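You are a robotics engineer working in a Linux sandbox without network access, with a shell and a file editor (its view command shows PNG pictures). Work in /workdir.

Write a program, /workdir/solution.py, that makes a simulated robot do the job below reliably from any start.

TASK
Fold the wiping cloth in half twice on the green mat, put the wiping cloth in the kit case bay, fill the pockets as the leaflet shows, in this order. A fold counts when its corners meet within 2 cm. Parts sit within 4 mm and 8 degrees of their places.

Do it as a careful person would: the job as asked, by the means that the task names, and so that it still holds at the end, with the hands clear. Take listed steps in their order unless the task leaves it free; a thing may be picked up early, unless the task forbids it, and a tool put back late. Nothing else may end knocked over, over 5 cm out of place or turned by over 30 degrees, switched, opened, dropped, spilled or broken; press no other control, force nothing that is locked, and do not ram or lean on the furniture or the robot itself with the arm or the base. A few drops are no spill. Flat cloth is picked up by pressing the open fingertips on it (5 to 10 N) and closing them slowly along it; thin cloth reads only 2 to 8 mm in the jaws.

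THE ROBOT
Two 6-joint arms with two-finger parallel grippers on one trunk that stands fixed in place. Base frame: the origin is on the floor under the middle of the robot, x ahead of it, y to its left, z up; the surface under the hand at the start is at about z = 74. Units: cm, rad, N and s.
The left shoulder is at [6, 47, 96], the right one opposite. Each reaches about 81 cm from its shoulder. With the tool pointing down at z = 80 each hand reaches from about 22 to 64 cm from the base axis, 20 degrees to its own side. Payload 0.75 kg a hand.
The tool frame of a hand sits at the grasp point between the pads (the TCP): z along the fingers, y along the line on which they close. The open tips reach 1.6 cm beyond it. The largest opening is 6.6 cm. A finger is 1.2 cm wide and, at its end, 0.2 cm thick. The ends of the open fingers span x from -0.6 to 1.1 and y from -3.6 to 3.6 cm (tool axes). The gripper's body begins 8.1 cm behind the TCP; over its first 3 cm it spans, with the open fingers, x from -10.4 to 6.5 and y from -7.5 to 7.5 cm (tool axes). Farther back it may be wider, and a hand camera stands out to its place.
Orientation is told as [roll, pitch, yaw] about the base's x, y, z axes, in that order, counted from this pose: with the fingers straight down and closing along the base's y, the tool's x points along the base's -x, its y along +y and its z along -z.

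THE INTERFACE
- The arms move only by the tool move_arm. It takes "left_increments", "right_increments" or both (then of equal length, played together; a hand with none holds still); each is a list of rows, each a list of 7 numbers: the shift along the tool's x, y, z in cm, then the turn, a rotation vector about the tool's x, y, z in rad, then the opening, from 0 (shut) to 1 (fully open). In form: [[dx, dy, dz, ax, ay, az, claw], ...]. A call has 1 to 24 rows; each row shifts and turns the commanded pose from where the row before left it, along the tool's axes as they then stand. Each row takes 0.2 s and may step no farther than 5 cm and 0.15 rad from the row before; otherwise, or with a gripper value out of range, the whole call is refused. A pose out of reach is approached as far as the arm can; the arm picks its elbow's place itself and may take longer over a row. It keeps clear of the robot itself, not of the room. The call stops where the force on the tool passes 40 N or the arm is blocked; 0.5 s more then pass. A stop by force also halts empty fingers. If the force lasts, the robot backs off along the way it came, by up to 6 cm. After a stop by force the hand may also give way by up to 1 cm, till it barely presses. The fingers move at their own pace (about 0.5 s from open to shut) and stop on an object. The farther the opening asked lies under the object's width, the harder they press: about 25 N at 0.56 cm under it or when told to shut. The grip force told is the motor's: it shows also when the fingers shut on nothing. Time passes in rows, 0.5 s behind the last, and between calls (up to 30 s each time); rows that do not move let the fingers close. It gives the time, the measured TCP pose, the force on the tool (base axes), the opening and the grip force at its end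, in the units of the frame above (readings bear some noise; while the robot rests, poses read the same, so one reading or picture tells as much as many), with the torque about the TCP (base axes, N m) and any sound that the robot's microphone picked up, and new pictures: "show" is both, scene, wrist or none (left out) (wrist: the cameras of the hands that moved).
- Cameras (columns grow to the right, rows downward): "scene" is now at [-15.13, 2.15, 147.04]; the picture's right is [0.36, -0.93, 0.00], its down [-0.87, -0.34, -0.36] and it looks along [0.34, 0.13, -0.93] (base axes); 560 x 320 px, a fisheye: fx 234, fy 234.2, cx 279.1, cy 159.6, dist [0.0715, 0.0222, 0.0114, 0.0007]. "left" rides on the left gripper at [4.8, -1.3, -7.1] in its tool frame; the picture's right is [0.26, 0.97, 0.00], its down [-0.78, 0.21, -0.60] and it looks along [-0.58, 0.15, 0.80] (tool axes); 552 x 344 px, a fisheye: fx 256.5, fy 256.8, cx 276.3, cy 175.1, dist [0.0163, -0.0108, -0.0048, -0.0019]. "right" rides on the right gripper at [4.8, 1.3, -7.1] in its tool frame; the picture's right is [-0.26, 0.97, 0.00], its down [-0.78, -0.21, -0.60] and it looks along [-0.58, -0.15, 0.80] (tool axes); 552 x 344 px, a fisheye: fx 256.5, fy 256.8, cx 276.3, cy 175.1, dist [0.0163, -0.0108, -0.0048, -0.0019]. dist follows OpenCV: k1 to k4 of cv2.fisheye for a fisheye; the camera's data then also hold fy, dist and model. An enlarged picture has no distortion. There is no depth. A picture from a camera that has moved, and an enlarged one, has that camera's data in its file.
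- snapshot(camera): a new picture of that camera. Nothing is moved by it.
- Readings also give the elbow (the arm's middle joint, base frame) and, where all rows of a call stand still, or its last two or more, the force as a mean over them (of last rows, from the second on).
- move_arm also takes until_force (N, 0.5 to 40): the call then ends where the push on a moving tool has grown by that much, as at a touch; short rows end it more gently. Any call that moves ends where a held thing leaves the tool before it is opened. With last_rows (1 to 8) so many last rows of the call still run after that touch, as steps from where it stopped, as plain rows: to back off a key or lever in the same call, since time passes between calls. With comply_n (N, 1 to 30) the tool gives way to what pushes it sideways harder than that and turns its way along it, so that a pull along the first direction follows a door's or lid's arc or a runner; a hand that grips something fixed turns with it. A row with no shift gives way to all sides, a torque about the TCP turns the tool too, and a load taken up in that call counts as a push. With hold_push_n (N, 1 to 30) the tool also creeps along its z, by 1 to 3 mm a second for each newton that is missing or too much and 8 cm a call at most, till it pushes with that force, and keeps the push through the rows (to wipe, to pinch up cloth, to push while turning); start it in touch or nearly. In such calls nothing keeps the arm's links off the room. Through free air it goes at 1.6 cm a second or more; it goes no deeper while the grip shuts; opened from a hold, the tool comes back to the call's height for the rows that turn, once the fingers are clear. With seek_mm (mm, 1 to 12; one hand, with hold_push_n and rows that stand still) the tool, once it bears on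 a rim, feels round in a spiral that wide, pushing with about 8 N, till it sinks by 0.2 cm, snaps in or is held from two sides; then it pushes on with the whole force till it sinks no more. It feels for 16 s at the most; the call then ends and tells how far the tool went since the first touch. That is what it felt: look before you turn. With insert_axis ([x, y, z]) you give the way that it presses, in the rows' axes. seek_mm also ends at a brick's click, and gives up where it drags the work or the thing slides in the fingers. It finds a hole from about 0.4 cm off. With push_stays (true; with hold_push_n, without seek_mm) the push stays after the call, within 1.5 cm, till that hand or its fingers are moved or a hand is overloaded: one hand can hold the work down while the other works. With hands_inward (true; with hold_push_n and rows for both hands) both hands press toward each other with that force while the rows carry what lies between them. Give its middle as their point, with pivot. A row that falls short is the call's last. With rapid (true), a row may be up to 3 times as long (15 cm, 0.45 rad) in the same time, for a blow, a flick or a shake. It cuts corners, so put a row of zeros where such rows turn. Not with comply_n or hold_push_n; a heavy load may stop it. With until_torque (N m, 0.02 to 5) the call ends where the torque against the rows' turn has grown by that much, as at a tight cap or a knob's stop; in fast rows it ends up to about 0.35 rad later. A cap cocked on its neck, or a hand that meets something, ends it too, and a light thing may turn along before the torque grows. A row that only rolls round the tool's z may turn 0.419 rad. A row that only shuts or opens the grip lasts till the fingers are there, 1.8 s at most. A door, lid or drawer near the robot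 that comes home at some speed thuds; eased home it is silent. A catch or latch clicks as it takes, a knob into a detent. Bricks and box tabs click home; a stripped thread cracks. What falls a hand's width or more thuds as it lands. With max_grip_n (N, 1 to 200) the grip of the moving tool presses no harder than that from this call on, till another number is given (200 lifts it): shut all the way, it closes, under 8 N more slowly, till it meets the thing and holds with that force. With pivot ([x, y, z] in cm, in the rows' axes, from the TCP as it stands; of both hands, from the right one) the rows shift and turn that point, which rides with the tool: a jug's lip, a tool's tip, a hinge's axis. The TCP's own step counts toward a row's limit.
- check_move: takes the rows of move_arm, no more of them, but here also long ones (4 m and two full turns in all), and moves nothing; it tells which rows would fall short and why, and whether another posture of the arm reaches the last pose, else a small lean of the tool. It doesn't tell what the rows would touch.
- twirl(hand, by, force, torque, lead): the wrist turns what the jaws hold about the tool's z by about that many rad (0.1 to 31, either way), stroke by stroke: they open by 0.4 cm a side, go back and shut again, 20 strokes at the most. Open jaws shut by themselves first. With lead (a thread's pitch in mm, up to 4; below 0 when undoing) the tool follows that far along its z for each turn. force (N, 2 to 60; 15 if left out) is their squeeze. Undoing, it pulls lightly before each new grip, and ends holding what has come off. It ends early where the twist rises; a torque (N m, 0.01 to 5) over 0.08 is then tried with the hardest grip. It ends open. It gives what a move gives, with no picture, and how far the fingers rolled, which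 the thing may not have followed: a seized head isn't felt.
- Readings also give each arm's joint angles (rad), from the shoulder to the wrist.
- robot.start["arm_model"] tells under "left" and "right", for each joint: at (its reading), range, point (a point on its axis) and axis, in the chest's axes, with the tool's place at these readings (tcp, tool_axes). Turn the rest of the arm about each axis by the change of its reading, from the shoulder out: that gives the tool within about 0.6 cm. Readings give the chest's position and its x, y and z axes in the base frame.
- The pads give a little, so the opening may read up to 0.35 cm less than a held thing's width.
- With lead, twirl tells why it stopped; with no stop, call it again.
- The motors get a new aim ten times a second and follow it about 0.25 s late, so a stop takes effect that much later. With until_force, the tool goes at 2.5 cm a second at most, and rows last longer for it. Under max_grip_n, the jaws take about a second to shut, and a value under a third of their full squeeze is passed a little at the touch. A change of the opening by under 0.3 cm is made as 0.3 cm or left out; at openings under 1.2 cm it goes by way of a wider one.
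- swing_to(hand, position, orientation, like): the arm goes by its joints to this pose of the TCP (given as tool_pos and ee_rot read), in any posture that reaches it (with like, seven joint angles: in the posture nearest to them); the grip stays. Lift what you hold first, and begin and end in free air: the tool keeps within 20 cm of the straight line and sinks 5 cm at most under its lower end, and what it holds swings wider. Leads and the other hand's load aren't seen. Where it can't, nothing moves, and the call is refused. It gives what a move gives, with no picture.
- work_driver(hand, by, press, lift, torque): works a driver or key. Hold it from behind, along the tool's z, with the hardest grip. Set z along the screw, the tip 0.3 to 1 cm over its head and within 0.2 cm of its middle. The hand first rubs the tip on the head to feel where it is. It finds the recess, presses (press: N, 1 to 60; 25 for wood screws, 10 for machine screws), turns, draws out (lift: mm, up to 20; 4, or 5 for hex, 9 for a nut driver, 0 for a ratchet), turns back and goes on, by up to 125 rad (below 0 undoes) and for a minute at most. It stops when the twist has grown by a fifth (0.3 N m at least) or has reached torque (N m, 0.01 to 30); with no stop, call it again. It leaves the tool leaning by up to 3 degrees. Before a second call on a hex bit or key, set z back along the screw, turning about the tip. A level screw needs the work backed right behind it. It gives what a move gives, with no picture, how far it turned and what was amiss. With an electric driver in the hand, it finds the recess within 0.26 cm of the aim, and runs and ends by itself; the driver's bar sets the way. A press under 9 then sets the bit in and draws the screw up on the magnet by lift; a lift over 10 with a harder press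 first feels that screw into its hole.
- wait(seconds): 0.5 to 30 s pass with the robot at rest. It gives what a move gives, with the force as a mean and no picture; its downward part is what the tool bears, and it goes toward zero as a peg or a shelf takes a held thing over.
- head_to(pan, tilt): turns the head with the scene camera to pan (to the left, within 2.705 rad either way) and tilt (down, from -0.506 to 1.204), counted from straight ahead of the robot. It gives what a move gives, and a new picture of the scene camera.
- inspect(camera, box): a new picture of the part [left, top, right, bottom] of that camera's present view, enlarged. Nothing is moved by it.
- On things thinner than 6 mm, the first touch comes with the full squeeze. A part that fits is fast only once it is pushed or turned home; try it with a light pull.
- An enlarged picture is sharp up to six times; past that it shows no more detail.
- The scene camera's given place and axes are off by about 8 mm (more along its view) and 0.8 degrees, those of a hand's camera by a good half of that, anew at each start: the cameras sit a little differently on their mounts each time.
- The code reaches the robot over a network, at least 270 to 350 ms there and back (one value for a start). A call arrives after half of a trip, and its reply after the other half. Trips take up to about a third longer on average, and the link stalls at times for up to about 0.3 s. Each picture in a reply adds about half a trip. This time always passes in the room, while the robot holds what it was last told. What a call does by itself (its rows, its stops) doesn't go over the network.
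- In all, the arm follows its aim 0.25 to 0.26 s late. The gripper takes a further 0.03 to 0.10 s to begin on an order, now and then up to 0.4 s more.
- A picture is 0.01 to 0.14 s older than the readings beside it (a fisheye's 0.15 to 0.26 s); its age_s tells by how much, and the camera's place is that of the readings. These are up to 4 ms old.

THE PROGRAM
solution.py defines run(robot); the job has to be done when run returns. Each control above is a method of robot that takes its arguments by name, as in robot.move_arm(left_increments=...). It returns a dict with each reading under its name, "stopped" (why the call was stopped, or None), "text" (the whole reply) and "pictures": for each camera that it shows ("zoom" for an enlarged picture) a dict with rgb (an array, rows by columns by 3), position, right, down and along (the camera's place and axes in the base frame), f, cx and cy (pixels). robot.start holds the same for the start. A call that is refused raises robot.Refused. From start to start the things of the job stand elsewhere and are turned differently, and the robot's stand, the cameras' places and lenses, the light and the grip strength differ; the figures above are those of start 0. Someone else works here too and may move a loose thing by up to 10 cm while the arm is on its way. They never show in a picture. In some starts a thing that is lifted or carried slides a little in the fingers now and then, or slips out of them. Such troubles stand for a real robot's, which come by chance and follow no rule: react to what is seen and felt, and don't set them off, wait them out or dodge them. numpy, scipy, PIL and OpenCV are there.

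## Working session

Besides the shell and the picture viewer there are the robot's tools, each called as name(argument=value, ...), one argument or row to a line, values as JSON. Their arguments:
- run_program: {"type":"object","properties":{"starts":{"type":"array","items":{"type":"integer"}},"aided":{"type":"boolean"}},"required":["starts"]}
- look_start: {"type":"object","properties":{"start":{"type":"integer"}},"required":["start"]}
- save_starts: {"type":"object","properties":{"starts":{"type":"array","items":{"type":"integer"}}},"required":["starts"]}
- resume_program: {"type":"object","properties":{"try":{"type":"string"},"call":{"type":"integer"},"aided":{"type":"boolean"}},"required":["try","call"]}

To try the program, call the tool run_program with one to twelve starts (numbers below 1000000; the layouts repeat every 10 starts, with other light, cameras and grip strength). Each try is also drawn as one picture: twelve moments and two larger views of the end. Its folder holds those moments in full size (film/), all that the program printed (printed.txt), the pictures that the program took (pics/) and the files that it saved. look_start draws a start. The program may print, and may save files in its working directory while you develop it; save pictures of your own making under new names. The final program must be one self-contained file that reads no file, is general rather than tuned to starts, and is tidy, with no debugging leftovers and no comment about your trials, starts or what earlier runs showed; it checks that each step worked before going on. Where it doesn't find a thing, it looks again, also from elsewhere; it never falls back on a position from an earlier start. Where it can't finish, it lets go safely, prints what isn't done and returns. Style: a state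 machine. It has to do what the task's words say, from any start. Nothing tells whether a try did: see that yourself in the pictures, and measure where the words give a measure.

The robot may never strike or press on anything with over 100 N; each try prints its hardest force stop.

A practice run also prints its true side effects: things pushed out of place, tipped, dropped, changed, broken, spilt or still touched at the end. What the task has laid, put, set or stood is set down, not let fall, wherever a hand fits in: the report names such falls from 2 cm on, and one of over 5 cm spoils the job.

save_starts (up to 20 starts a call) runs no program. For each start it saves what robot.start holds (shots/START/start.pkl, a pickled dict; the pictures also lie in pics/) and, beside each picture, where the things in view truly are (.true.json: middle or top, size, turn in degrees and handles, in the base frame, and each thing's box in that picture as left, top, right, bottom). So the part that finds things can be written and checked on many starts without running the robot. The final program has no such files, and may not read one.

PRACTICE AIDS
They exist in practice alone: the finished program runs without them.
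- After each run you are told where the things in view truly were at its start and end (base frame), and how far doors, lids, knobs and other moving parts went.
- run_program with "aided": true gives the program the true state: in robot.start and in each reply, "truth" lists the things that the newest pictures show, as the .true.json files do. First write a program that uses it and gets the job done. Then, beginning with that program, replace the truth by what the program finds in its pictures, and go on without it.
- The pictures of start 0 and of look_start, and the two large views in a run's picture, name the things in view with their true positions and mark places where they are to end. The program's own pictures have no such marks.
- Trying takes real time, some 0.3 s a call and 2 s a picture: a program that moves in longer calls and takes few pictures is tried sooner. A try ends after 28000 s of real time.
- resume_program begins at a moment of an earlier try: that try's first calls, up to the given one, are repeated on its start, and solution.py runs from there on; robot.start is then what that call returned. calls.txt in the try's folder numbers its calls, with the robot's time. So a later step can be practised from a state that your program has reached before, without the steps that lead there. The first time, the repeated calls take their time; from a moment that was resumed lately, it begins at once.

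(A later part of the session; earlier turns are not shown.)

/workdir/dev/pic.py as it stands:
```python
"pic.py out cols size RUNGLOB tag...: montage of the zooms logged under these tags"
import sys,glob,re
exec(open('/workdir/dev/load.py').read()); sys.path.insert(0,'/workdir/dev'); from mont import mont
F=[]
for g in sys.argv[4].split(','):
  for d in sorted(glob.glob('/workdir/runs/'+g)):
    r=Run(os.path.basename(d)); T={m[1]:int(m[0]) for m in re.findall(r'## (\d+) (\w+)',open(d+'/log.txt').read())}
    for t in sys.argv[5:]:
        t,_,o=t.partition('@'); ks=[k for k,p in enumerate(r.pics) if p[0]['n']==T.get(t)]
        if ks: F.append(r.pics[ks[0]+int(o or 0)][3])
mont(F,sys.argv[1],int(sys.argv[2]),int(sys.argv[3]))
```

```bash
cd /workdir; for s in 125 130 142 153 164 175 186 197 208 219 220 231; do echo $s $(grep -E "^FLAP (shut|lift2|laid2)" runs/047_start$s/log.txt | cut -d' ' -f3- | tr -s ' ' | tr '\n' '|') $(grep "aimed" runs/047_start$s/log.txt | cut -c6-) ; done | cut -c1-230; grep -h MISS1 runs/047_*/log.txt | cut -c1-34 | paste - - ; python3 dev/pic.py view/a.png 5 350 '047_start130,047_start153,047_start197' shut held late2 late0 free2@1
```

```text
125 [ 3.23 -0.68 -2.75] [ 3.71 -0.47 -3.52] 0.23 0.0|[ 3.21 -0.65 -2.42] [ 3.67 -0.21 -3.58] 0.23 0.35|[ 2.09 -0.33 -1.9 ] [ 1.86 0.36 -3.39] 0.23 0.35| [0.26 0.5 ] aimed -1.0692278764657726
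130 [ 2.33 -0.57 -3.31] [ 2.68 -0.65 -4.14] 0.24 0.0|[ 2.27 -0.59 -3.3 ] [ 2.63 -0.44 -4.16] 0.24 0.3|[ 2.67 -0.07 -3.01] [ 2.34 0.59 -3.88] 0.23 0.3| [-0.89 0.03] aimed -0.7171292451328162
142 [ 2.77 -0.57 -2.71] [ 3.16 -0.43 -3.41] 0.24 0.0|[ 2.74 -0.57 -2.49] [ 3.24 0.37 -3.25] 0.24 0.37|[ 2.62 -0.56 -2.73] [ 2.58 -0.21 -3.62] 0.2 0.37| [-0.33 0.24] aimed -0.9973744983252417
153 [ 2.55 -1.05 -2.14] [ 3.06 -0.86 -2.75] 0.25 0.0|[ 2.63 -1.02 -1.92] [ 3.03 -0.36 -2.72] 0.25 0.35|[ 3.61 -0.29 -1.65] [ 3.29 -0.26 -2.36] 0.25 0.33| [-0.56 0.59] aimed -0.352858397612279
164 [ 2.02 -0.48 -2.66] [ 2.76 -0.64 -4.17] 0.24 0.0|[ 2.01 -0.47 -2.71] [ 2.88 0.02 -4.16] 0.24 0.35|[ 1.71 0.06 -2.39] [ 1.88 0.58 -3.27] 0.24 0.32| [0.59 1. ] aimed -0.31745533355312583
175 [ 3.38 -0.39 -2.72] [ 4.08 -0.01 -3.21] 0.24 0.0|[ 3.42 -0.45 -2.6 ] [ 4.03 -0.42 -3.09] 0.24 0.38|[ 2.07 -1.45 -1.96] [ 2.12 -1.17 -2.91] 0.24 0.41| [-0.42 -0.2 ] aimed -0.2353541023697665
186 [ 2.31 0.28 -1.46] [ 2.34 0.52 -3.43] 0.21 0.0|[ 2.4 0.31 -1.05] [ 2.42 0.85 -3.47] 0.21 0.29|[ 3.04 -1.45 -1.21] [ 2.46 -0.41 -3.3 ] 0.2 0.29| [-1.17 -2.11] aimed -0.08396047027465725
197 [ 3.98 -0.71 -1.96] [ 4.89 -0.25 -2.35] 0.25 0.0|[ 3.92 -1.02 -1.69] [ 4.73 -0.73 -2.34] 0.25 0.3|[ 4.19 -0.67 -1.7 ] [ 4.44 0.09 -2.55] 0.23 0.3| [-0.15 0.08] aimed -0.30217921796990455
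208 [ 3.51 -0.84 -2.8 ] [ 4.01 -0.32 -3.27] 0.24 0.0|[ 3.44 -0.75 -2.59] [ 3.94 -0.55 -3.2 ] 0.24 0.42|[ 2.1 -0.87 -2.52] [ 2.14 -0.37 -3.41] 0.24 0.42| [0.02 1.05] aimed -0.7218473817701345
219 [ 3.82 -0.9 -2.21] [ 4.42 -0.51 -2.7 ] 0.25 0.0|[ 3.83 -0.76 -2.1 ] [ 4.33 -0.01 -2.59] 0.25 0.37|[ 2.48 -0.37 -2. ] [ 2.59 0.09 -2.68] 0.25 0.37| [0.59 0.98] aimed -1.282123224558557
220 [ 2.98 -0.64 -2.6 ] [ 3.46 -0.44 -3.37] 0.24 0.0|[ 2.94 -0.72 -2.59] [ 3.42 -0.47 -3.28] 0.24 0.27|[ 2.82 -0.59 -2.42] [ 2.88 0.05 -3.2 ] 0.24 0.27| [-0.1 0.7] aimed -1.6571671728642863
231 [ 3. -1.1 -3.07] [ 3.6 -0.96 -3.4 ] 0.22 0.0|[ 3.05 -1.03 -2.93] [ 3.56 -1. -3.42] 0.22 0.32|[ 3.22 -0.02 -3.02] [ 3.07 0.26 -3.69] 0.22 0.32| [-0. 0.83] aimed -0.037909956162503367
MISS1 [ 0.4 -0.7] [ 0.7 -0.5] seen	MISS1 [-0.8 -0.5] [-0.5 -0.6] seen
MISS1 [ 0.2 -0.6] [ 0.7 -0.5] seen	MISS1 [-0.8 -0.2] [-0.7 -0.6] seen
MISS1 [ 0.2 -0.7] [ 0.6 -0.6] seen	MISS1 [-0.8 -0.2] [-0.6 -0.5] seen
MISS1 [ 0.2 -0.7] [ 0.4 -0.6] seen	MISS1 [-0.8 -0.2] [-0.6 -0.4] seen
MISS1 [ 0.3 -1. ] [ 1.3 -0.8] seen	MISS1 [-1.1 -0.1] [-1.1 -1.3] seen
MISS1 [ 0.3 -0.7] [ 0.4 -0.4] seen	MISS1 [-0.8 -0.4] [-0.7 -0.4] seen
MISS1 [ 0.3 -0.4] [ 2.1 -0.3] seen	MISS1 [-0.5 -0.4] [-0.3 -1.8] seen
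MISS1 [-0.1 -0.7] [ 0.5 -0.6] seen	MISS1 [-0.8  0. ] [-0.6 -0.4] seen
MISS1 [ 0.1 -0.7] [ 0.4 -0.6] seen	MISS1 [-0.8 -0.1] [-0.6 -0.3] seen
MISS1 [ 0.2 -0.6] [ 0.2 -0.5] seen	MISS1 [-0.7 -0.2] [-0.6 -0.2] seen
MISS1 [ 0.2 -0.7] [ 0.6 -0.6] seen	MISS1 [-0.8 -0.2] [-0.7 -0.5] seen
MISS1 [ 0.3 -0.8] [ 0.2 -0.6] seen	MISS1 [-0.8 -0.3] [-0.8 -0.2] seen
```

View /workdir/view/a.png

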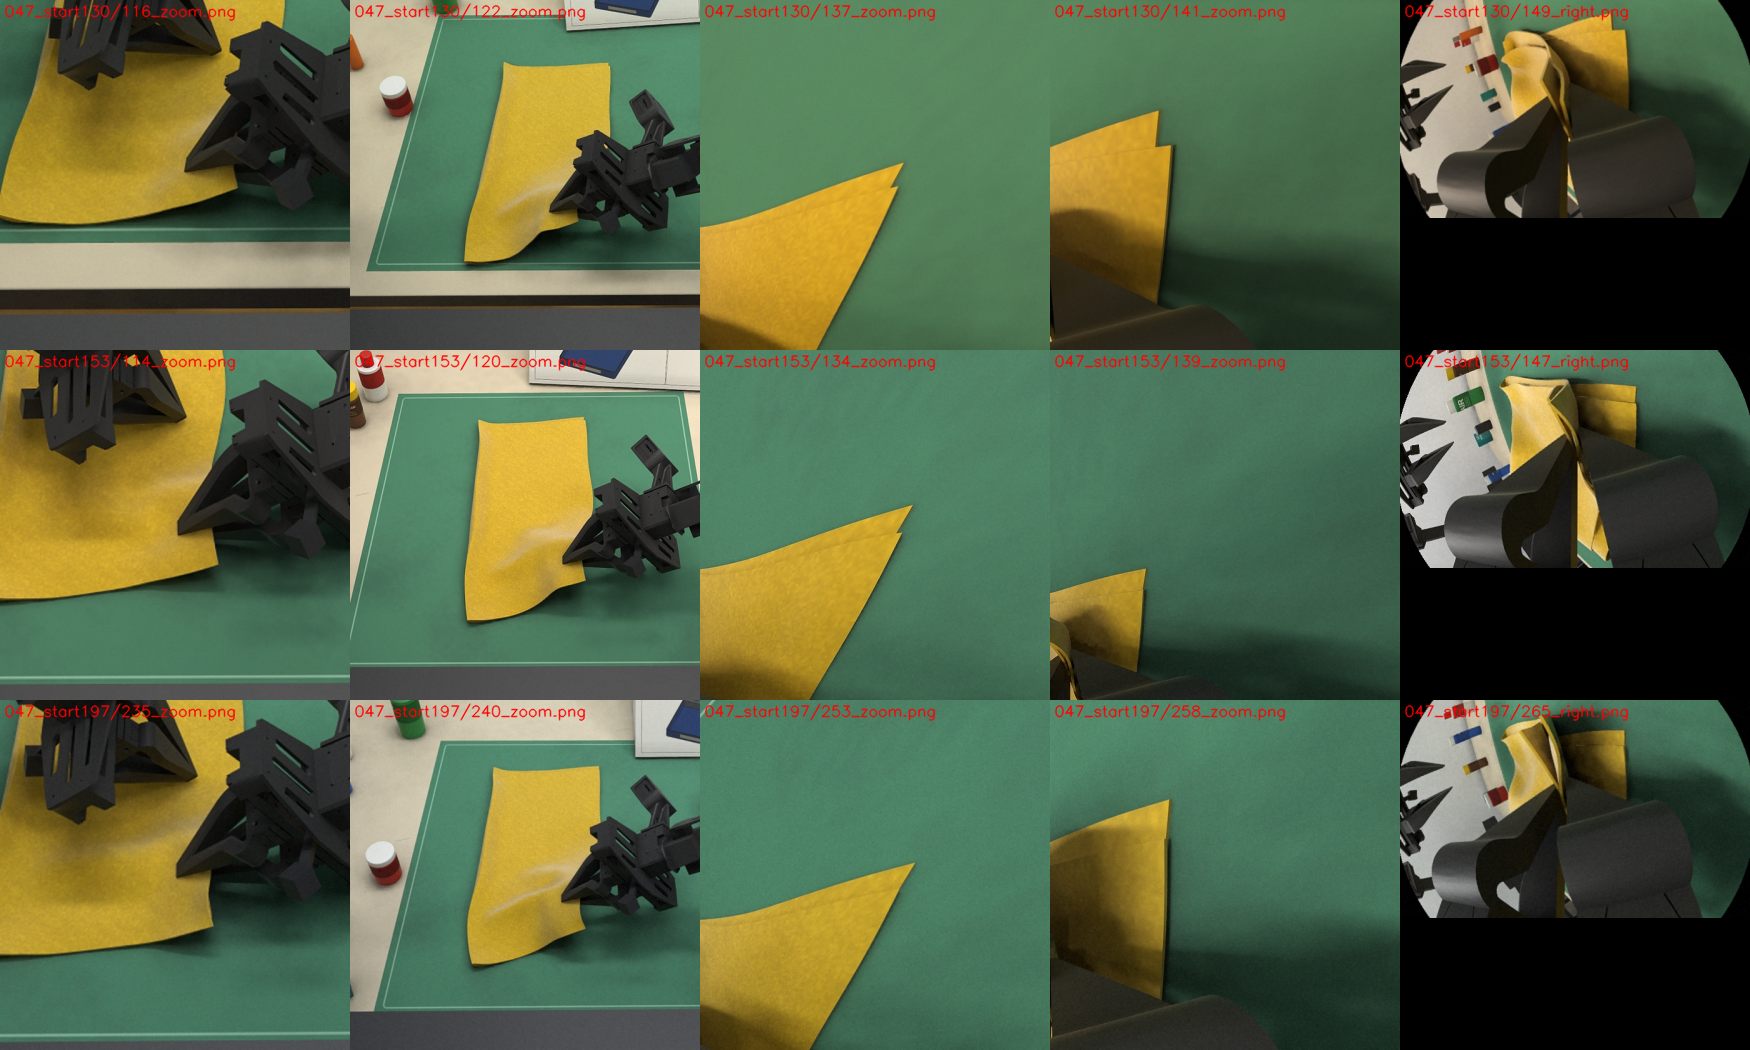

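```bash
cd /workdir; wc -l src/*.py dev/*.py | tail -80; cat src/40_cloth.py
```

```text
    34 dev/dry.py
    26 dev/e1.py
    61 dev/e10.py
    72 dev/e11.py
    34 dev/e12.py
    25 dev/e13.py
    26 dev/e14.py
     5 dev/e15.py
    13 dev/e16.py
    15 dev/e17.py
    17 dev/e18.py
    20 dev/e19.py
    52 dev/e2.py
    17 dev/e20.py
    60 dev/e3.py
    44 dev/e4.py
    38 dev/e5.py
    37 dev/e6.py
    59 dev/e7.py
    71 dev/e8.py
    36 dev/e9.py
     7 dev/f1.py
    13 dev/g1.py
    14 dev/gf.py
    28 dev/held_t.py
    19 dev/ins.py
    12 dev/ins2.py
    22 dev/ins3.py
    14 dev/ins4.py
    24 dev/k.py
    22 dev/kin.py
    42 dev/kp.py
    40 dev/load.py
    14 dev/mont.py
    16 dev/mouth.py
    16 dev/mouth2.py
    18 dev/mv.py
    15 dev/off.py
   266 dev/old_cloth_031.py
   230 dev/old_cloth_032.py
   270 dev/old_cloth_033.py
   276 dev/old_cloth_034.py
   286 dev/old_cloth_035.py
   345 dev/old_cloth_037.py
   371 dev/old_cloth_039.py
   362 dev/old_cloth_041.py
   378 dev/old_cloth_043.py
    23 dev/overview.py
    26 dev/p0.py
    99 dev/p1.py
    13 dev/p2.py
    11 dev/pic.py
    10 dev/picall.py
    25 dev/plan_t.py
    52 dev/prim.py
    74 dev/prim2.py
    62 dev/prim3.py
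    18 dev/prim4.py
    40 dev/prim5.py
    38 dev/prim6.py
    68 dev/prim7.py
    73 dev/prim8.py
    20 dev/prof.py
     7 dev/res.py
    17 dev/sh.py
    18 dev/sh1.py
    20 dev/sh2.py
    21 dev/sh3.py
    15 dev/slip.py
    35 dev/spy.py
     9 dev/st.py
    14 dev/sum.py
    15 dev/t_cal.py
    19 dev/t_case.py
    15 dev/t_case2.py
    17 dev/tip.py
    14 dev/tr2.py
    57 dev/vis0.py
    74 dev/xlib.py
  7122 total


# ---------------------------------------------------------------- seeing the cloth

class Cloth:
    """The cloth's outline as the scene camera, or an arm's, shows it."""

    STEP = 0.15

    def __init__(self, rig, centre, span, height=0.2, width=None, yaw=0.0, arm=None):
        view = rig.zoom(rectangle(at(centre, TABLE), yaw, span, width or span), arm)
        grid = level_grid(at(centre, TABLE + height), yaw, span, width or span, self.STEP)
        mask = sample(yellow_mask(view).astype(np.float32), view.project(grid)) > 0.5
        labels, _ = ndimage.label(ndimage.binary_opening(mask, iterations=2))
        areas = np.bincount(labels.ravel()) * self.STEP ** 2
        self.points = grid[(labels > 0) & (areas[labels] >= min(25, areas[1:].max(initial=0)))] * [1, 1, 0]
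        self.area = len(self.points) * self.STEP ** 2
        require(self.area > 3, "the cloth is not in view")
        middle, sides, angle = cv2.minAreaRect(self.points[:, :2].astype(np.float32))
        self.centre = at(middle, 0)
        self.length, self.width = max(sides), min(sides)
        self.yaw = np.radians(angle) + (np.pi / 2 if sides[1] > sides[0] else 0)

    @property
    def folds(self):
        """How often the cloth is folded in half, by its outline; None for any other shape."""
        if self.area < 0.65 * self.length * self.width:
            return None
        if self.width > 26:
            return 0
        if 13 < self.width < 22:
            return 1 if self.length > 26 else 2
        return None

    def axis(self, direction):
        """The direction along the cloth's sides that is nearest to this one."""
        return toward(heading(direction) + wrap(self.yaw - heading(direction), np.pi / 2))

    def corner(self, direction):
        return self.points[np.argmax(self.points @ direction)]

    def edge(self, point, direction):
        """Where the line through this point leaves the cloth in this direction."""
        offsets = self.points - point
        reaches = offsets[abs(offsets @ left_of(direction)) < 0.6] @ direction
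        require(len(reaches), "the cloth's edge is not in view")
        return point + direction * reaches.max()

    def square(self):
        """The middle of the flat cloth's corners, the direction of its sides that run ahead, and their length."""
        diagonal = self.axis(AHEAD) + left_of(self.axis(AHEAD))
        corners = np.array([self.corner(rz(-quarter * np.pi / 2) @ diagonal) for quarter in range(4)])
        middle = corners.mean(0)
        return middle, unit(unit(corners[:2] - corners[2:]).sum(0)), norm(corners - middle).mean() * np.sqrt(2)


# ---------------------------------------------------------------- touching and gripping cloth

def parked(arm):
    """The pose in which the hand is out of the scene camera's way to the mat."""
    return arm.upright([34, 33 * arm.side, 98], -0.9 * arm.side)


def park(rig, arms):
    rig.move({arm: [parked(arm)] for arm in arms})


def withdraw(rig, arms):
    rig.move({arm: [arm.reaching(at(arm.tip + [1, 4 * arm.side, 0], 90), arm.pose.R)] for arm in arms})
    park(rig, arms)


def downward(arms):
    """The option that makes the hands press straight down, however they lean."""
    return dict(insert_axis=[float(v) for v in unit(sum(arm.aim.T @ -UP for arm in arms))])


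def across(arm, tips, closing, least=0.0):
    """The tool's turn with a level closing line, leaned inward about that line as far as the reach needs."""
    inward = left_of(closing) * -np.sign(left_of(closing)[1]) * arm.side
    R = rz(heading(inward)) @ TOOL_DOWN
    return tilt(inward, arm.lean_for([tip + UP * height for tip in tips for height in (0, 5)], R, inward, least)) @ R


def flat_hand(tip, inward, roll, gap, most=1.05):
    """The pose that lies as flat as the table lets it, with the lower fingertip (or the shut tips) at this point."""
    body = np.array([[x, y, -8.1 - TIP] for x in (-10.4, 6.5) for y in (-7.5, 7.5)])
    for lean in np.arange(most, 0, -0.02):
        R = tilt(inward, lean) @ rz(heading(-left_of(inward)) + roll) @ TOOL_DOWN
        middle = tip + R[:, 1] * np.sign(R[2, 1]) * gap / 2
        if (middle + body @ R.T)[:, 2].min() > TABLE + 0.9:
            break
    return tipped(middle, R)


def press_on(rig, goals, opening, force, plumb=True, **options):
    """Lowers the fingertips onto the cloth and presses them on it. Returns the options that keep up the push."""
    for height, step in ((6, 3.0), (2.2, 2.0), (1.2, 0.5), (0.4, 0.4)):
        rig.move({arm: [raised(goal, height)] for arm, goal in goals.items()}, step, still=1, opening=opening)
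    push = dict(hold_push_n=force, **(downward(goals) if plumb else {}))
    rig.grip(goals, [opening] * 8, **push, **options)
    return push


def closing_gaps(opening):
    return [*np.linspace(opening, 1.3, int((opening - 1.3) / 0.45) + 1), 0.0, 0.0, 0.0]


def pinch(rig, plans):
    """Presses the open fingers on the cloth and closes them along it, by each arm's (pose, opening) steps."""
    opening = next(iter(plans.values()))[0][1]
    push = press_on(rig, {arm: plan[0][0] for arm, plan in plans.items()}, opening, 7)
    for _ in range(4):
        if rig.follow(plans, may_stop=True, **push):
            break
        plans = {arm: plan[min(sum(gap > arm.gap for _, gap in plan[1:]), len(plan) - 3):]
                 for arm, plan in plans.items()}
    require(all(arm.holds for arm in plans), "the fingers caught no cloth")


def face_pinch_plan(spot, R, opening=4.4):
    """Steps in which both fingers gather the cloth between them."""
    return [(tipped(at(spot, TABLE + 0.15 + 0.5 * abs(R[2, 0])), R), gap) for gap in closing_gaps(opening)]


def edge_pinch_plan(edge, inward, R, opening=4.8):
    """Steps in which one finger stays on the cloth while the other sweeps its edge in along the mat."""
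    pinned = at(edge, TABLE) + inward * (opening - 0.9)
    plan = []
    for gap in closing_gaps(opening):
        angle = min(np.arcsin(0.15 / max(gap, 1.3)), 0.1)
        height = (max(gap, 0.5) / 2 + 0.2) * np.sin(angle) + 0.5 * abs(R[2, 0])
        plan.append((tipped(pinned - inward * gap / 2 * np.cos(angle) + UP * height, tilt(inward, angle) @ R), gap))
    return plan


def let_go(rig, shifts, openings):
    """Opens the fingers step by step, each hand shifting by half of its opening along its direction."""
    rig.play({arm: [(direction * step / 2, STILL, opening) for step, opening in zip(np.diff([0, *openings]), openings)]
              for arm, direction in shifts.items()}, may_stop=True)


def hold_down(rig, spot, along):
    """Presses the left hand's shut fingertips on the cloth and keeps them pressed."""
    R = across(rig.left, [at(spot + along * way, TABLE) for way in (0, 3)], along, 0.7)
    pin = tipped(at(spot, TABLE + 0.5), R)
    rig.move({rig.left: [Pose(pin.p + LEFT * 6 + UP * 9, R)]}, opening=0)
    press_on(rig, {rig.left: pin}, 0.0, 4, push_stays=True)


def push_pin(rig, shift):
    """Slides the left fingertips, and the cloth under them."""
    count = int(norm(shift) / 0.4) + 1
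    rig.play({rig.left: [(shift / count, STILL, 0.0)] * count + [(STILL, STILL, 0.0)]},
             hold_push_n=4, push_stays=True, **downward([rig.left]))


def lift_pin(rig):
    pin = rig.left.pose
    rig.move({rig.left: [raised(pin, 6), Pose(pin.p + UP * 11 + LEFT * 6, pin.R)]}, step=1.5)


def abandon_cloth(rig):
    """Lowers what the hands hold of the cloth, lets go of it and takes the hands away."""
    holding = [arm for arm in rig.arms if arm.holds]
    if holding:
        rig.move({arm: [raised(arm.pose, min(0, TABLE + 5.5 - arm.tip[2]))] for arm in holding}, 1.5, may_stop=True)
        let_go(rig, {arm: STILL for arm in holding}, (1.5, 3, 3))
    for arm in rig.arms:
        pose = arm.pose
        if arm.tip[2] < SAFE_HEIGHT:
            rig.move({arm: [Pose(pose.p - pose.R[:, 2] * 5 + UP * height, pose.R) for height in (2, 11)]}, 1.5,
                     may_stop=True)
        rig.move({arm: arm.swing(parked(arm))}, may_stop=True)


# ---------------------------------------------------------------- the first fold

def fold_by_hanging(rig, cloth, line):
    """Lifts the cloth by the middle of its sides, so that its halves hang together, and lays it down so.

    It ends with its middle at this y and its spine toward the robot."""
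    centre, ahead, length = cloth.square()
    offsets = {arm: left_of(ahead) * arm.side * (length / 2 - 1.9) for arm in rig.arms}
    turns = {arm: tilt(-ahead, 0.01) @ across(arm, [at(centre + offsets[arm] + ahead, TABLE)], ahead)
             for arm in rig.arms}

    def pose(arm, point, height, squared, lean):
        square = rz(-heading(ahead) * squared)
        return arm.reaching(at(point + square @ offsets[arm] * 0.99, TABLE + height),
                            tilt(AHEAD, lean) @ square @ turns[arm])

    def go(*stations, **options):
        rig.move({arm: [pose(arm, *station) for station in stations] for arm in rig.arms}, **options)
        require(all(arm.holds for arm in rig.arms), "the cloth slipped from the fingers")

    pinch(rig, {arm: face_pinch_plan(centre + offsets[arm], turns[arm]) for arm in rig.arms})
    go((centre, 7, 0, 0), step=1.5, still=1)
    probe(rig, 'lift1', centre, 40)  # dev
    drop = length / 2 - 1.7
    begin = np.array([55.0, line, 0])
    go((centre, drop + 4, 0, 0), step=2)
    go(*[(centre + (begin - centre) * t, drop + 4, t, 0) for t in (0.25, 0.5, 0.75, 1)], step=2, still=3)
    laying = ((4, drop + 0.5, 0), (8, drop - 2.4, 0.08), (drop / 2 + 6, drop / 2, 0.28), (drop + 4, 2.6, 0.4),
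              (drop + 6, 1.1, 0.4))
    go(*[(begin - AHEAD * back, height, 1, lean) for back, height, lean in laying], step=1.2, still=1)
    probe(rig, 'laid1', begin - AHEAD * 14, 40)  # dev
    let_go(rig, {arm: -AHEAD for arm in rig.arms}, (1.5, 3.0, 4.6, 4.6))
    rig.move({arm: [raised(arm.pose, 10)] for arm in rig.arms}, step=1.2)
    withdraw(rig, rig.arms)


def slide_strip(rig, cloth, spine, goal):
    """Slides the strip under a shut fingertip of each hand, keeping it taut, till its spine faces left."""
    along = -left_of(spine)
    angle = -heading(along) * 1.06
    stretch = 0.04 + max(0, 31 - cloth.length) / 24
    steps = np.linspace(0, 1, int(max(abs(angle) * 12, norm(goal - cloth.centre)) / 1.2) + 5)
    plans = {}
    for arm in rig.arms:
        hold = arm.side * (along * 12 - spine * 2 * min(1, -angle))
        tips = [at(cloth.centre + (goal - cloth.centre) * t + rz(angle * t) @ hold * (1 + stretch * min(1, 4 * t)),
                   TABLE + 0.3) for t in steps]
        out = toward(arm.bearing(tips[-1]))
        turns = [rz(heading(out) + angle * (t - 1) - 0.8) @ TOOL_DOWN for t in steps]
        lean = arm.lean_for(tips, turns[-1], out)
        plans[arm] = [(tipped(tip, tilt(out, max(lean * t, arm.lean_for([tip], R, out))) @ R), 0.0)
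                      for t, tip, R in zip(steps, tips, turns)]
        plans[arm] += plans[arm][-1:]
    rig.follow(plans, **press_on(rig, {arm: plan[0][0] for arm, plan in plans.items()}, 0.0, 4, plumb=False))
    rig.move({arm: [raised(arm.pose, 10)] for arm in rig.arms}, step=2)
    withdraw(rig, rig.arms)


# ---------------------------------------------------------------- the second fold

def find_mouth(rig, edge, along):
    """Where the right hand's camera sees farthest in under the arched edge, over a finger's width, and how far."""
    step = 0.1
    centre = at(edge + left_of(along) * 2, TABLE)
    view = rig.zoom(rectangle(centre, heading(along), 7, 7), rig.right)
    grid = level_grid(centre, heading(along), 6, 6, step)
    clear = sample(ndimage.gaussian_filter(view.rgb[..., 1] - view.rgb[..., 0], 2), view.project(grid)) > 0
    depths = np.cumprod(clear, 1).sum(1) * step - 1
    depths = ndimage.uniform_filter1d(ndimage.minimum_filter1d(depths, 11), 5)
    best = np.argmax(depths)
    return edge + along * (best * step - 3), depths[best]


def raise_arch(rig, corner, along, pose):
    """Pushes the corner along the open edge, against the right fingertip, till both layers arch up.

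    pose(point, height) gives the flat right hand. Returns the arch's mouth."""
    left, right = rig.arms
    inward, stop = left_of(along), corner + along * 12.3
    hold_down(rig, corner + along * 2 + inward * OPT['inset'], along)
    rig.move({right: [tipped(at(corner + along * 7.5 - inward * 10, 90), tilt(inward, 0.75) @ TOOL_DOWN),
                      pose(stop - inward * 3, 8)]}, opening=FLAT_OPENING)
    press_on(rig, {right: pose(stop + inward * 2.2)}, FLAT_OPENING, 3, push_stays=True)
    for way in (1.3, 1.1):
        push_pin(rig, along * way)
    probe(rig, 'arch', corner + along * 8, 24)  # dev
    for inset, height in ((2.2, 4.5), (-1.8, 3.0), (-1.8, 2.2)):
        rig.move({right: [pose(stop + inward * inset, height)]}, 1.5, still=1)
    for _ in range(4):
        mouth, depth = find_mouth(rig, corner + along * ((left.tip - corner) @ along + 3.3), along)
        tell(rig, 'mouth%d' % _); note('MOUTH', np.round([(rig.left.tip - corner) @ along - 2, (mouth - rig.left.tip) @ along, depth], 1))  # dev
        if depth > 1.1:
            return mouth
        push_pin(rig, along * 0.6)
    raise Trouble("the cloth's lower layer does not lift")


def slip_under(rig, pose, direction, way, opening):
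    """Lowers a fingertip of the right hand onto the mat, at this pose, and slides it along the mat."""
    arm = rig.right
    for height, step in ((2.0, 2.0), (1.2, 0.5), (0.3, 0.4)):
        rig.move({arm: [raised(pose, height)]}, step, still=1)
    down = dict(hold_push_n=3, **downward([arm]))
    rig.grip([arm], [opening] * 6, **down)
    begin = arm.tip
    for _ in range(3):
        ways = [*np.arange(min((arm.tip - begin) @ direction, way), way, 0.45), way, way]
        if rig.follow({arm: [(Pose(pose.p + direction * each, pose.R), opening) for each in ways]}, may_stop=True,
                      **down):
            return
    raise Trouble("the finger does not slip under the cloth")


def grip_corner(rig, corner, along, depth=3.3):
    """Slips a finger of the right hand under both layers of the open edge, runs it to the corner and shuts.

    Returns how far along and inward of the corner the fingertips hold the cloth."""
    left, right = rig.arms
    inward, opening = left_of(along), FLAT_OPENING
    pose = lambda point, height=0.2, gap=opening: flat_hand(at(point, TABLE + height), inward, 0.0, gap)
    mouth = raise_arch(rig, corner, along, pose)
    slip_under(rig, pose(mouth - inward * 1.8), inward, depth + 1.8, opening)
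    probe(rig, 'under', mouth, 20)  # dev
    rig.play({right: [(UP * 0.6, STILL, opening)] * 3, left: [(-along * 0.3, STILL, 0.0)] * 3})
    lift_pin(rig)
    hold_down(rig, mouth + along * 5 + inward * 3, along)
    goal = corner + along * 4.2 + inward * depth
    rig.move({right: [pose(goal + along, 1.2)]}, step=0.6, still=1)
    rig.move({right: [pose(goal, 1.2)]}, step=0.4, still=2)
    rig.follow({right: [(pose(goal, 1.8 - 0.6 * gap / opening, gap), gap) for gap in closing_gaps(opening)]},
               may_stop=True)
    flap(rig, 'shut', goal)  # dev
    require(right.gap > 0.185, "the right hand does not hold both layers")
    held = right.tip - corner
    lift_pin(rig)
    park(rig, [left])
    rig.move({right: [Pose(right.pose.p + UP * 4 + along + inward * 0.7, right.pose.R)]}, step=1, still=2)
    rig.move({right: [Pose(right.pose.p - UP * 2.5 - along - inward * 0.7, right.pose.R)]}, step=1, still=1)
    require(right.holds, "the cloth slipped from the fingers")
    return held @ along - 1.35, held @ inward - 1.1


def fold_by_turning(rig, cloth, spine_inset=1.8, turned_over=2.98):
    """Turns the strip's near half over like a page. Its open side is on the right."""
    left, right = rig.arms
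    hem, top = OPT['hem'], OPT['top']
    ahead = cloth.axis(AHEAD)
    aside = left_of(ahead)
    corner = cloth.corner(-ahead - aside)
    width, length = (cloth.corner(aside - ahead) - corner) @ aside, (cloth.corner(ahead - aside) - corner) @ ahead
    holds = {right: grip_corner(rig, corner, ahead), left: (hem, width - spine_inset)}
    seen = Cloth(rig, cloth.centre, 40)
    tell(rig, 'held')  # dev
    edge = seen.edge(seen.corner(aside - ahead) - aside * spine_inset + ahead * 2, -ahead)
    R = across(left, [at(edge, TABLE)], ahead, 0.3)
    pinch(rig, {left: edge_pinch_plan(edge, ahead, R)})
    rig.move({left: [raised(left.pose, 5)], right: [raised(right.pose, 4)]}, step=1.5, still=1)
    flap(rig, 'lift2', corner + aside * 8, 26)  # dev

    def go(target, *stations, **options):
        """Takes the held corners through stations (way short of the far corner, height, roll of the right hand)."""
        require(left.holds and right.holds, "the cloth slipped from the fingers")
        paths = {left: [], right: []}
        for back, height, roll in stations:
            tips = {arm: target - ahead * (along + back) + aside * inset for arm, (along, inset) in holds.items()}
            paths[left].append(left.reaching(at(tips[left], TABLE + max(height, 1.8)), R))
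            paths[right].append(flat_hand(at(tips[right], TABLE + height), aside, -roll, 0.0, 1.15))
        rig.move(paths, **options)

    def far_corner(seen):
        return seen.corner(ahead - aside) - ahead * 0.4

    target = corner + ahead * (55 - 0.4 * cloth.centre[1] - corner[0])
    go(target, (length - 2 * max(holds[right][0], 3) - 6.5, top * 0.8, 0.8), (length / 2, top, 1.3), step=1.5, still=2)
    holds[left] = (hem, holds[right][1] + (left.tip - right.tip) @ aside - 0.2)
    target = far_corner(Cloth(rig, target + ahead * 3 + aside * 6, 14, width=22, yaw=heading(ahead)))
    tell(rig, 'aim')  # dev
    go(target, (12, top - 0.4, 1.7), (9, top * 0.8, 2.1), (5, 5.8, 2.7), step=1.5, still=2)
    for station, step in (((2.6, 3.4, 2.95), 1.0), ((1.2, 2.3, turned_over), 0.7), ((0, 1.8, turned_over), 0.5)):
        target = far_corner(Cloth(rig, target, 8, yaw=heading(ahead), arm=right))
        C = tell(rig, 'late%d' % station[0]); note('late', (target - C[[0, 3]].mean(0))[:2])  # dev
        go(target + ahead * OPT['ax'], station, step=step, still=2)
    flap(rig, 'laid2', target - ahead * 8 + aside * 8, 28)  # dev
    let_go(rig, {left: STILL}, (1.5, 2.8, 2.8))
    pose = left.pose
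    rig.move({left: [Pose(pose.p + ahead * 0.7 + UP * 4, pose.R),
                     Pose(pose.p + ahead * 1.5 + aside * 3 + UP * 10, pose.R)]}, step=1.2)
    target = far_corner(Cloth(rig, target, 8, yaw=heading(ahead), arm=right)); C = tell(rig, 'last'); note('late', (target - C[[0, 3]].mean(0))[:2], 'aimed', (right.tip - target) @ ahead + holds[right][0]); flap(rig, 'free2', target - ahead * 4 + aside * 4, 16); rig.snapshot(right)  # dev
    tip = right.tip
    rig.follow({right: [(flat_hand(tip, aside, -turned_over, gap, 1.15), gap) for gap in (0.0, 1.5, 2.2, 3.0, 3.0)]},
               may_stop=True)
    pose = right.pose
    rig.move({right: [Pose(pose.p - aside * 4.5 + UP, pose.R), Pose(pose.p - aside * 7 + UP * 9, pose.R @ rz(-0.4))]},
             step=1.0)
    rig.move({right: [right.upright([42, -25, 96], -1.5)]})
    withdraw(rig, rig.arms)


# ---------------------------------------------------------------- into the bay

def twist(rig, arm, centre, goal, angle, height=0.7):
    """Turns and shifts the folded cloth under the open fingertips of an upright hand."""
    def within_reach(point):
        out = at(point - arm.shoulder, 0)
        return at(point - unit(out) * max(0, norm(out) - 57.5), TABLE + height)

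    begin = within_reach(centre)
    end = within_reach(goal + rz(angle) @ (begin - centre))
    steps = np.linspace(0, 1, int(max(abs(angle) / 0.1, norm(end - begin))) + 3)
    plan = [(tipped(begin + (end - begin) * t, rz(arm.bearing(end) + angle * (t - 0.5)) @ TOOL_DOWN), FULL_GAP)
            for t in [*steps, 1]]
    rig.move({arm: arm.swing(raised(plan[0][0], 12))}, opening=FULL_GAP)
    rig.follow({arm: plan}, **press_on(rig, {arm: plan[0][0]}, FULL_GAP, 5, plumb=False))
    rig.move({arm: [raised(arm.pose, 10)]}, step=2)
    rig.move({arm: arm.swing(parked(arm))})


def shovel(rig, edge, out, depth=2.25):
    """Slips a finger of the right hand under the cloth's spine, while the left hand holds it down, and shuts."""
    left, right = rig.arms
    R = rz(heading(left_of(out))) @ TOOL_DOWN

    def pose(inside, height, lean=1.05, gap=FULL_GAP):
        lower = out * np.cos(lean) - UP * np.sin(lean)
        return tipped(at(edge - out * inside, TABLE + height) - lower * (gap / 2 + 0.2), tilt(-out, lean) @ R)

    hold_down(rig, edge - out * (5 + OPT['advance'] * 3), AHEAD)
    rig.move({right: [right.reaching(at(edge + out * 10, 90), tilt(-out, 0.65) @ R), pose(-2, 8)]}, opening=FULL_GAP)
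    slip_under(rig, pose(-1.5, 0), -out, depth + 1.5, FULL_GAP)
    probe(rig, 'under3', edge, 20)  # dev
    plan = []
    for gap in closing_gaps(FULL_GAP):
        shut = 1 - gap / FULL_GAP
        plan.append((pose(depth + OPT['advance'] * max(0, 3.2 - max(gap, 0.5)), 0.66 * shut, 1.05 - 0.25 * shut, gap), gap))
    rig.follow({right: plan}, may_stop=True)
    probe(rig, 'shut3', edge, 20); note('gap', right.gap)  # dev
    require(right.gap > 0.3, "the right hand does not hold all four layers")
    lift_pin(rig)
    park(rig, [left])


def draw_into_bay(rig, cloth, bay):
    """Takes the folded cloth by its spine and draws it over the case's rim, so that it never hangs."""
    arm, entry = rig.right, bay.entry
    out = cloth.axis(entry)
    shovel(rig, cloth.edge(cloth.centre, out), out)
    wall, rim = bay.centre - entry * bay.to_wall, bay.centre - entry * bay.to_edge
    end = bay.centre + entry * 4.5

    def pose(point, height, lean=0.7, lead=entry):
        return arm.reaching(at(point, TABLE + height), tilt(-lead, lean) @ rz(heading(left_of(lead))) @ TOOL_DOWN)

    def go(*stations, step=1.2):
        rig.move({arm: [pose(*station) for station in stations]}, step, still=1)
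        require(arm.holds, "the cloth slipped from the fingers")

    go((arm.tip + out, 4, 0.78, out), step=1.0)
    probe(rig, 'lift3', arm.tip - out * 4, 30)  # dev
    go((wall - entry * 12.4, 6.5), (wall - entry * 4.4, 9))
    rig.settle({arm: pose(wall - entry * 4.4, 9)}, 0.5)
    probe(rig, 'rim3', wall - entry * 8, 36)  # dev
    go((rim + entry * 3, 9), (rim + entry * 7, 7))
    probe(rig, 'half3', rim, 36)  # dev
    go((end - entry * 3, 4.3, 0.35), (end, 3.0, 0.35))
    probe(rig, 'in3', bay.centre, 36)  # dev
    go((end, 1.7, 0.35), step=1.0)
    let_go(rig, {arm: STILL}, (1.8, 2.8, 2.8))
    rig.move({arm: [pose(end + entry * 1.8, height, 0.35) for height in (6, 14)]}, step=1.2)
    rest(rig, arm)
```

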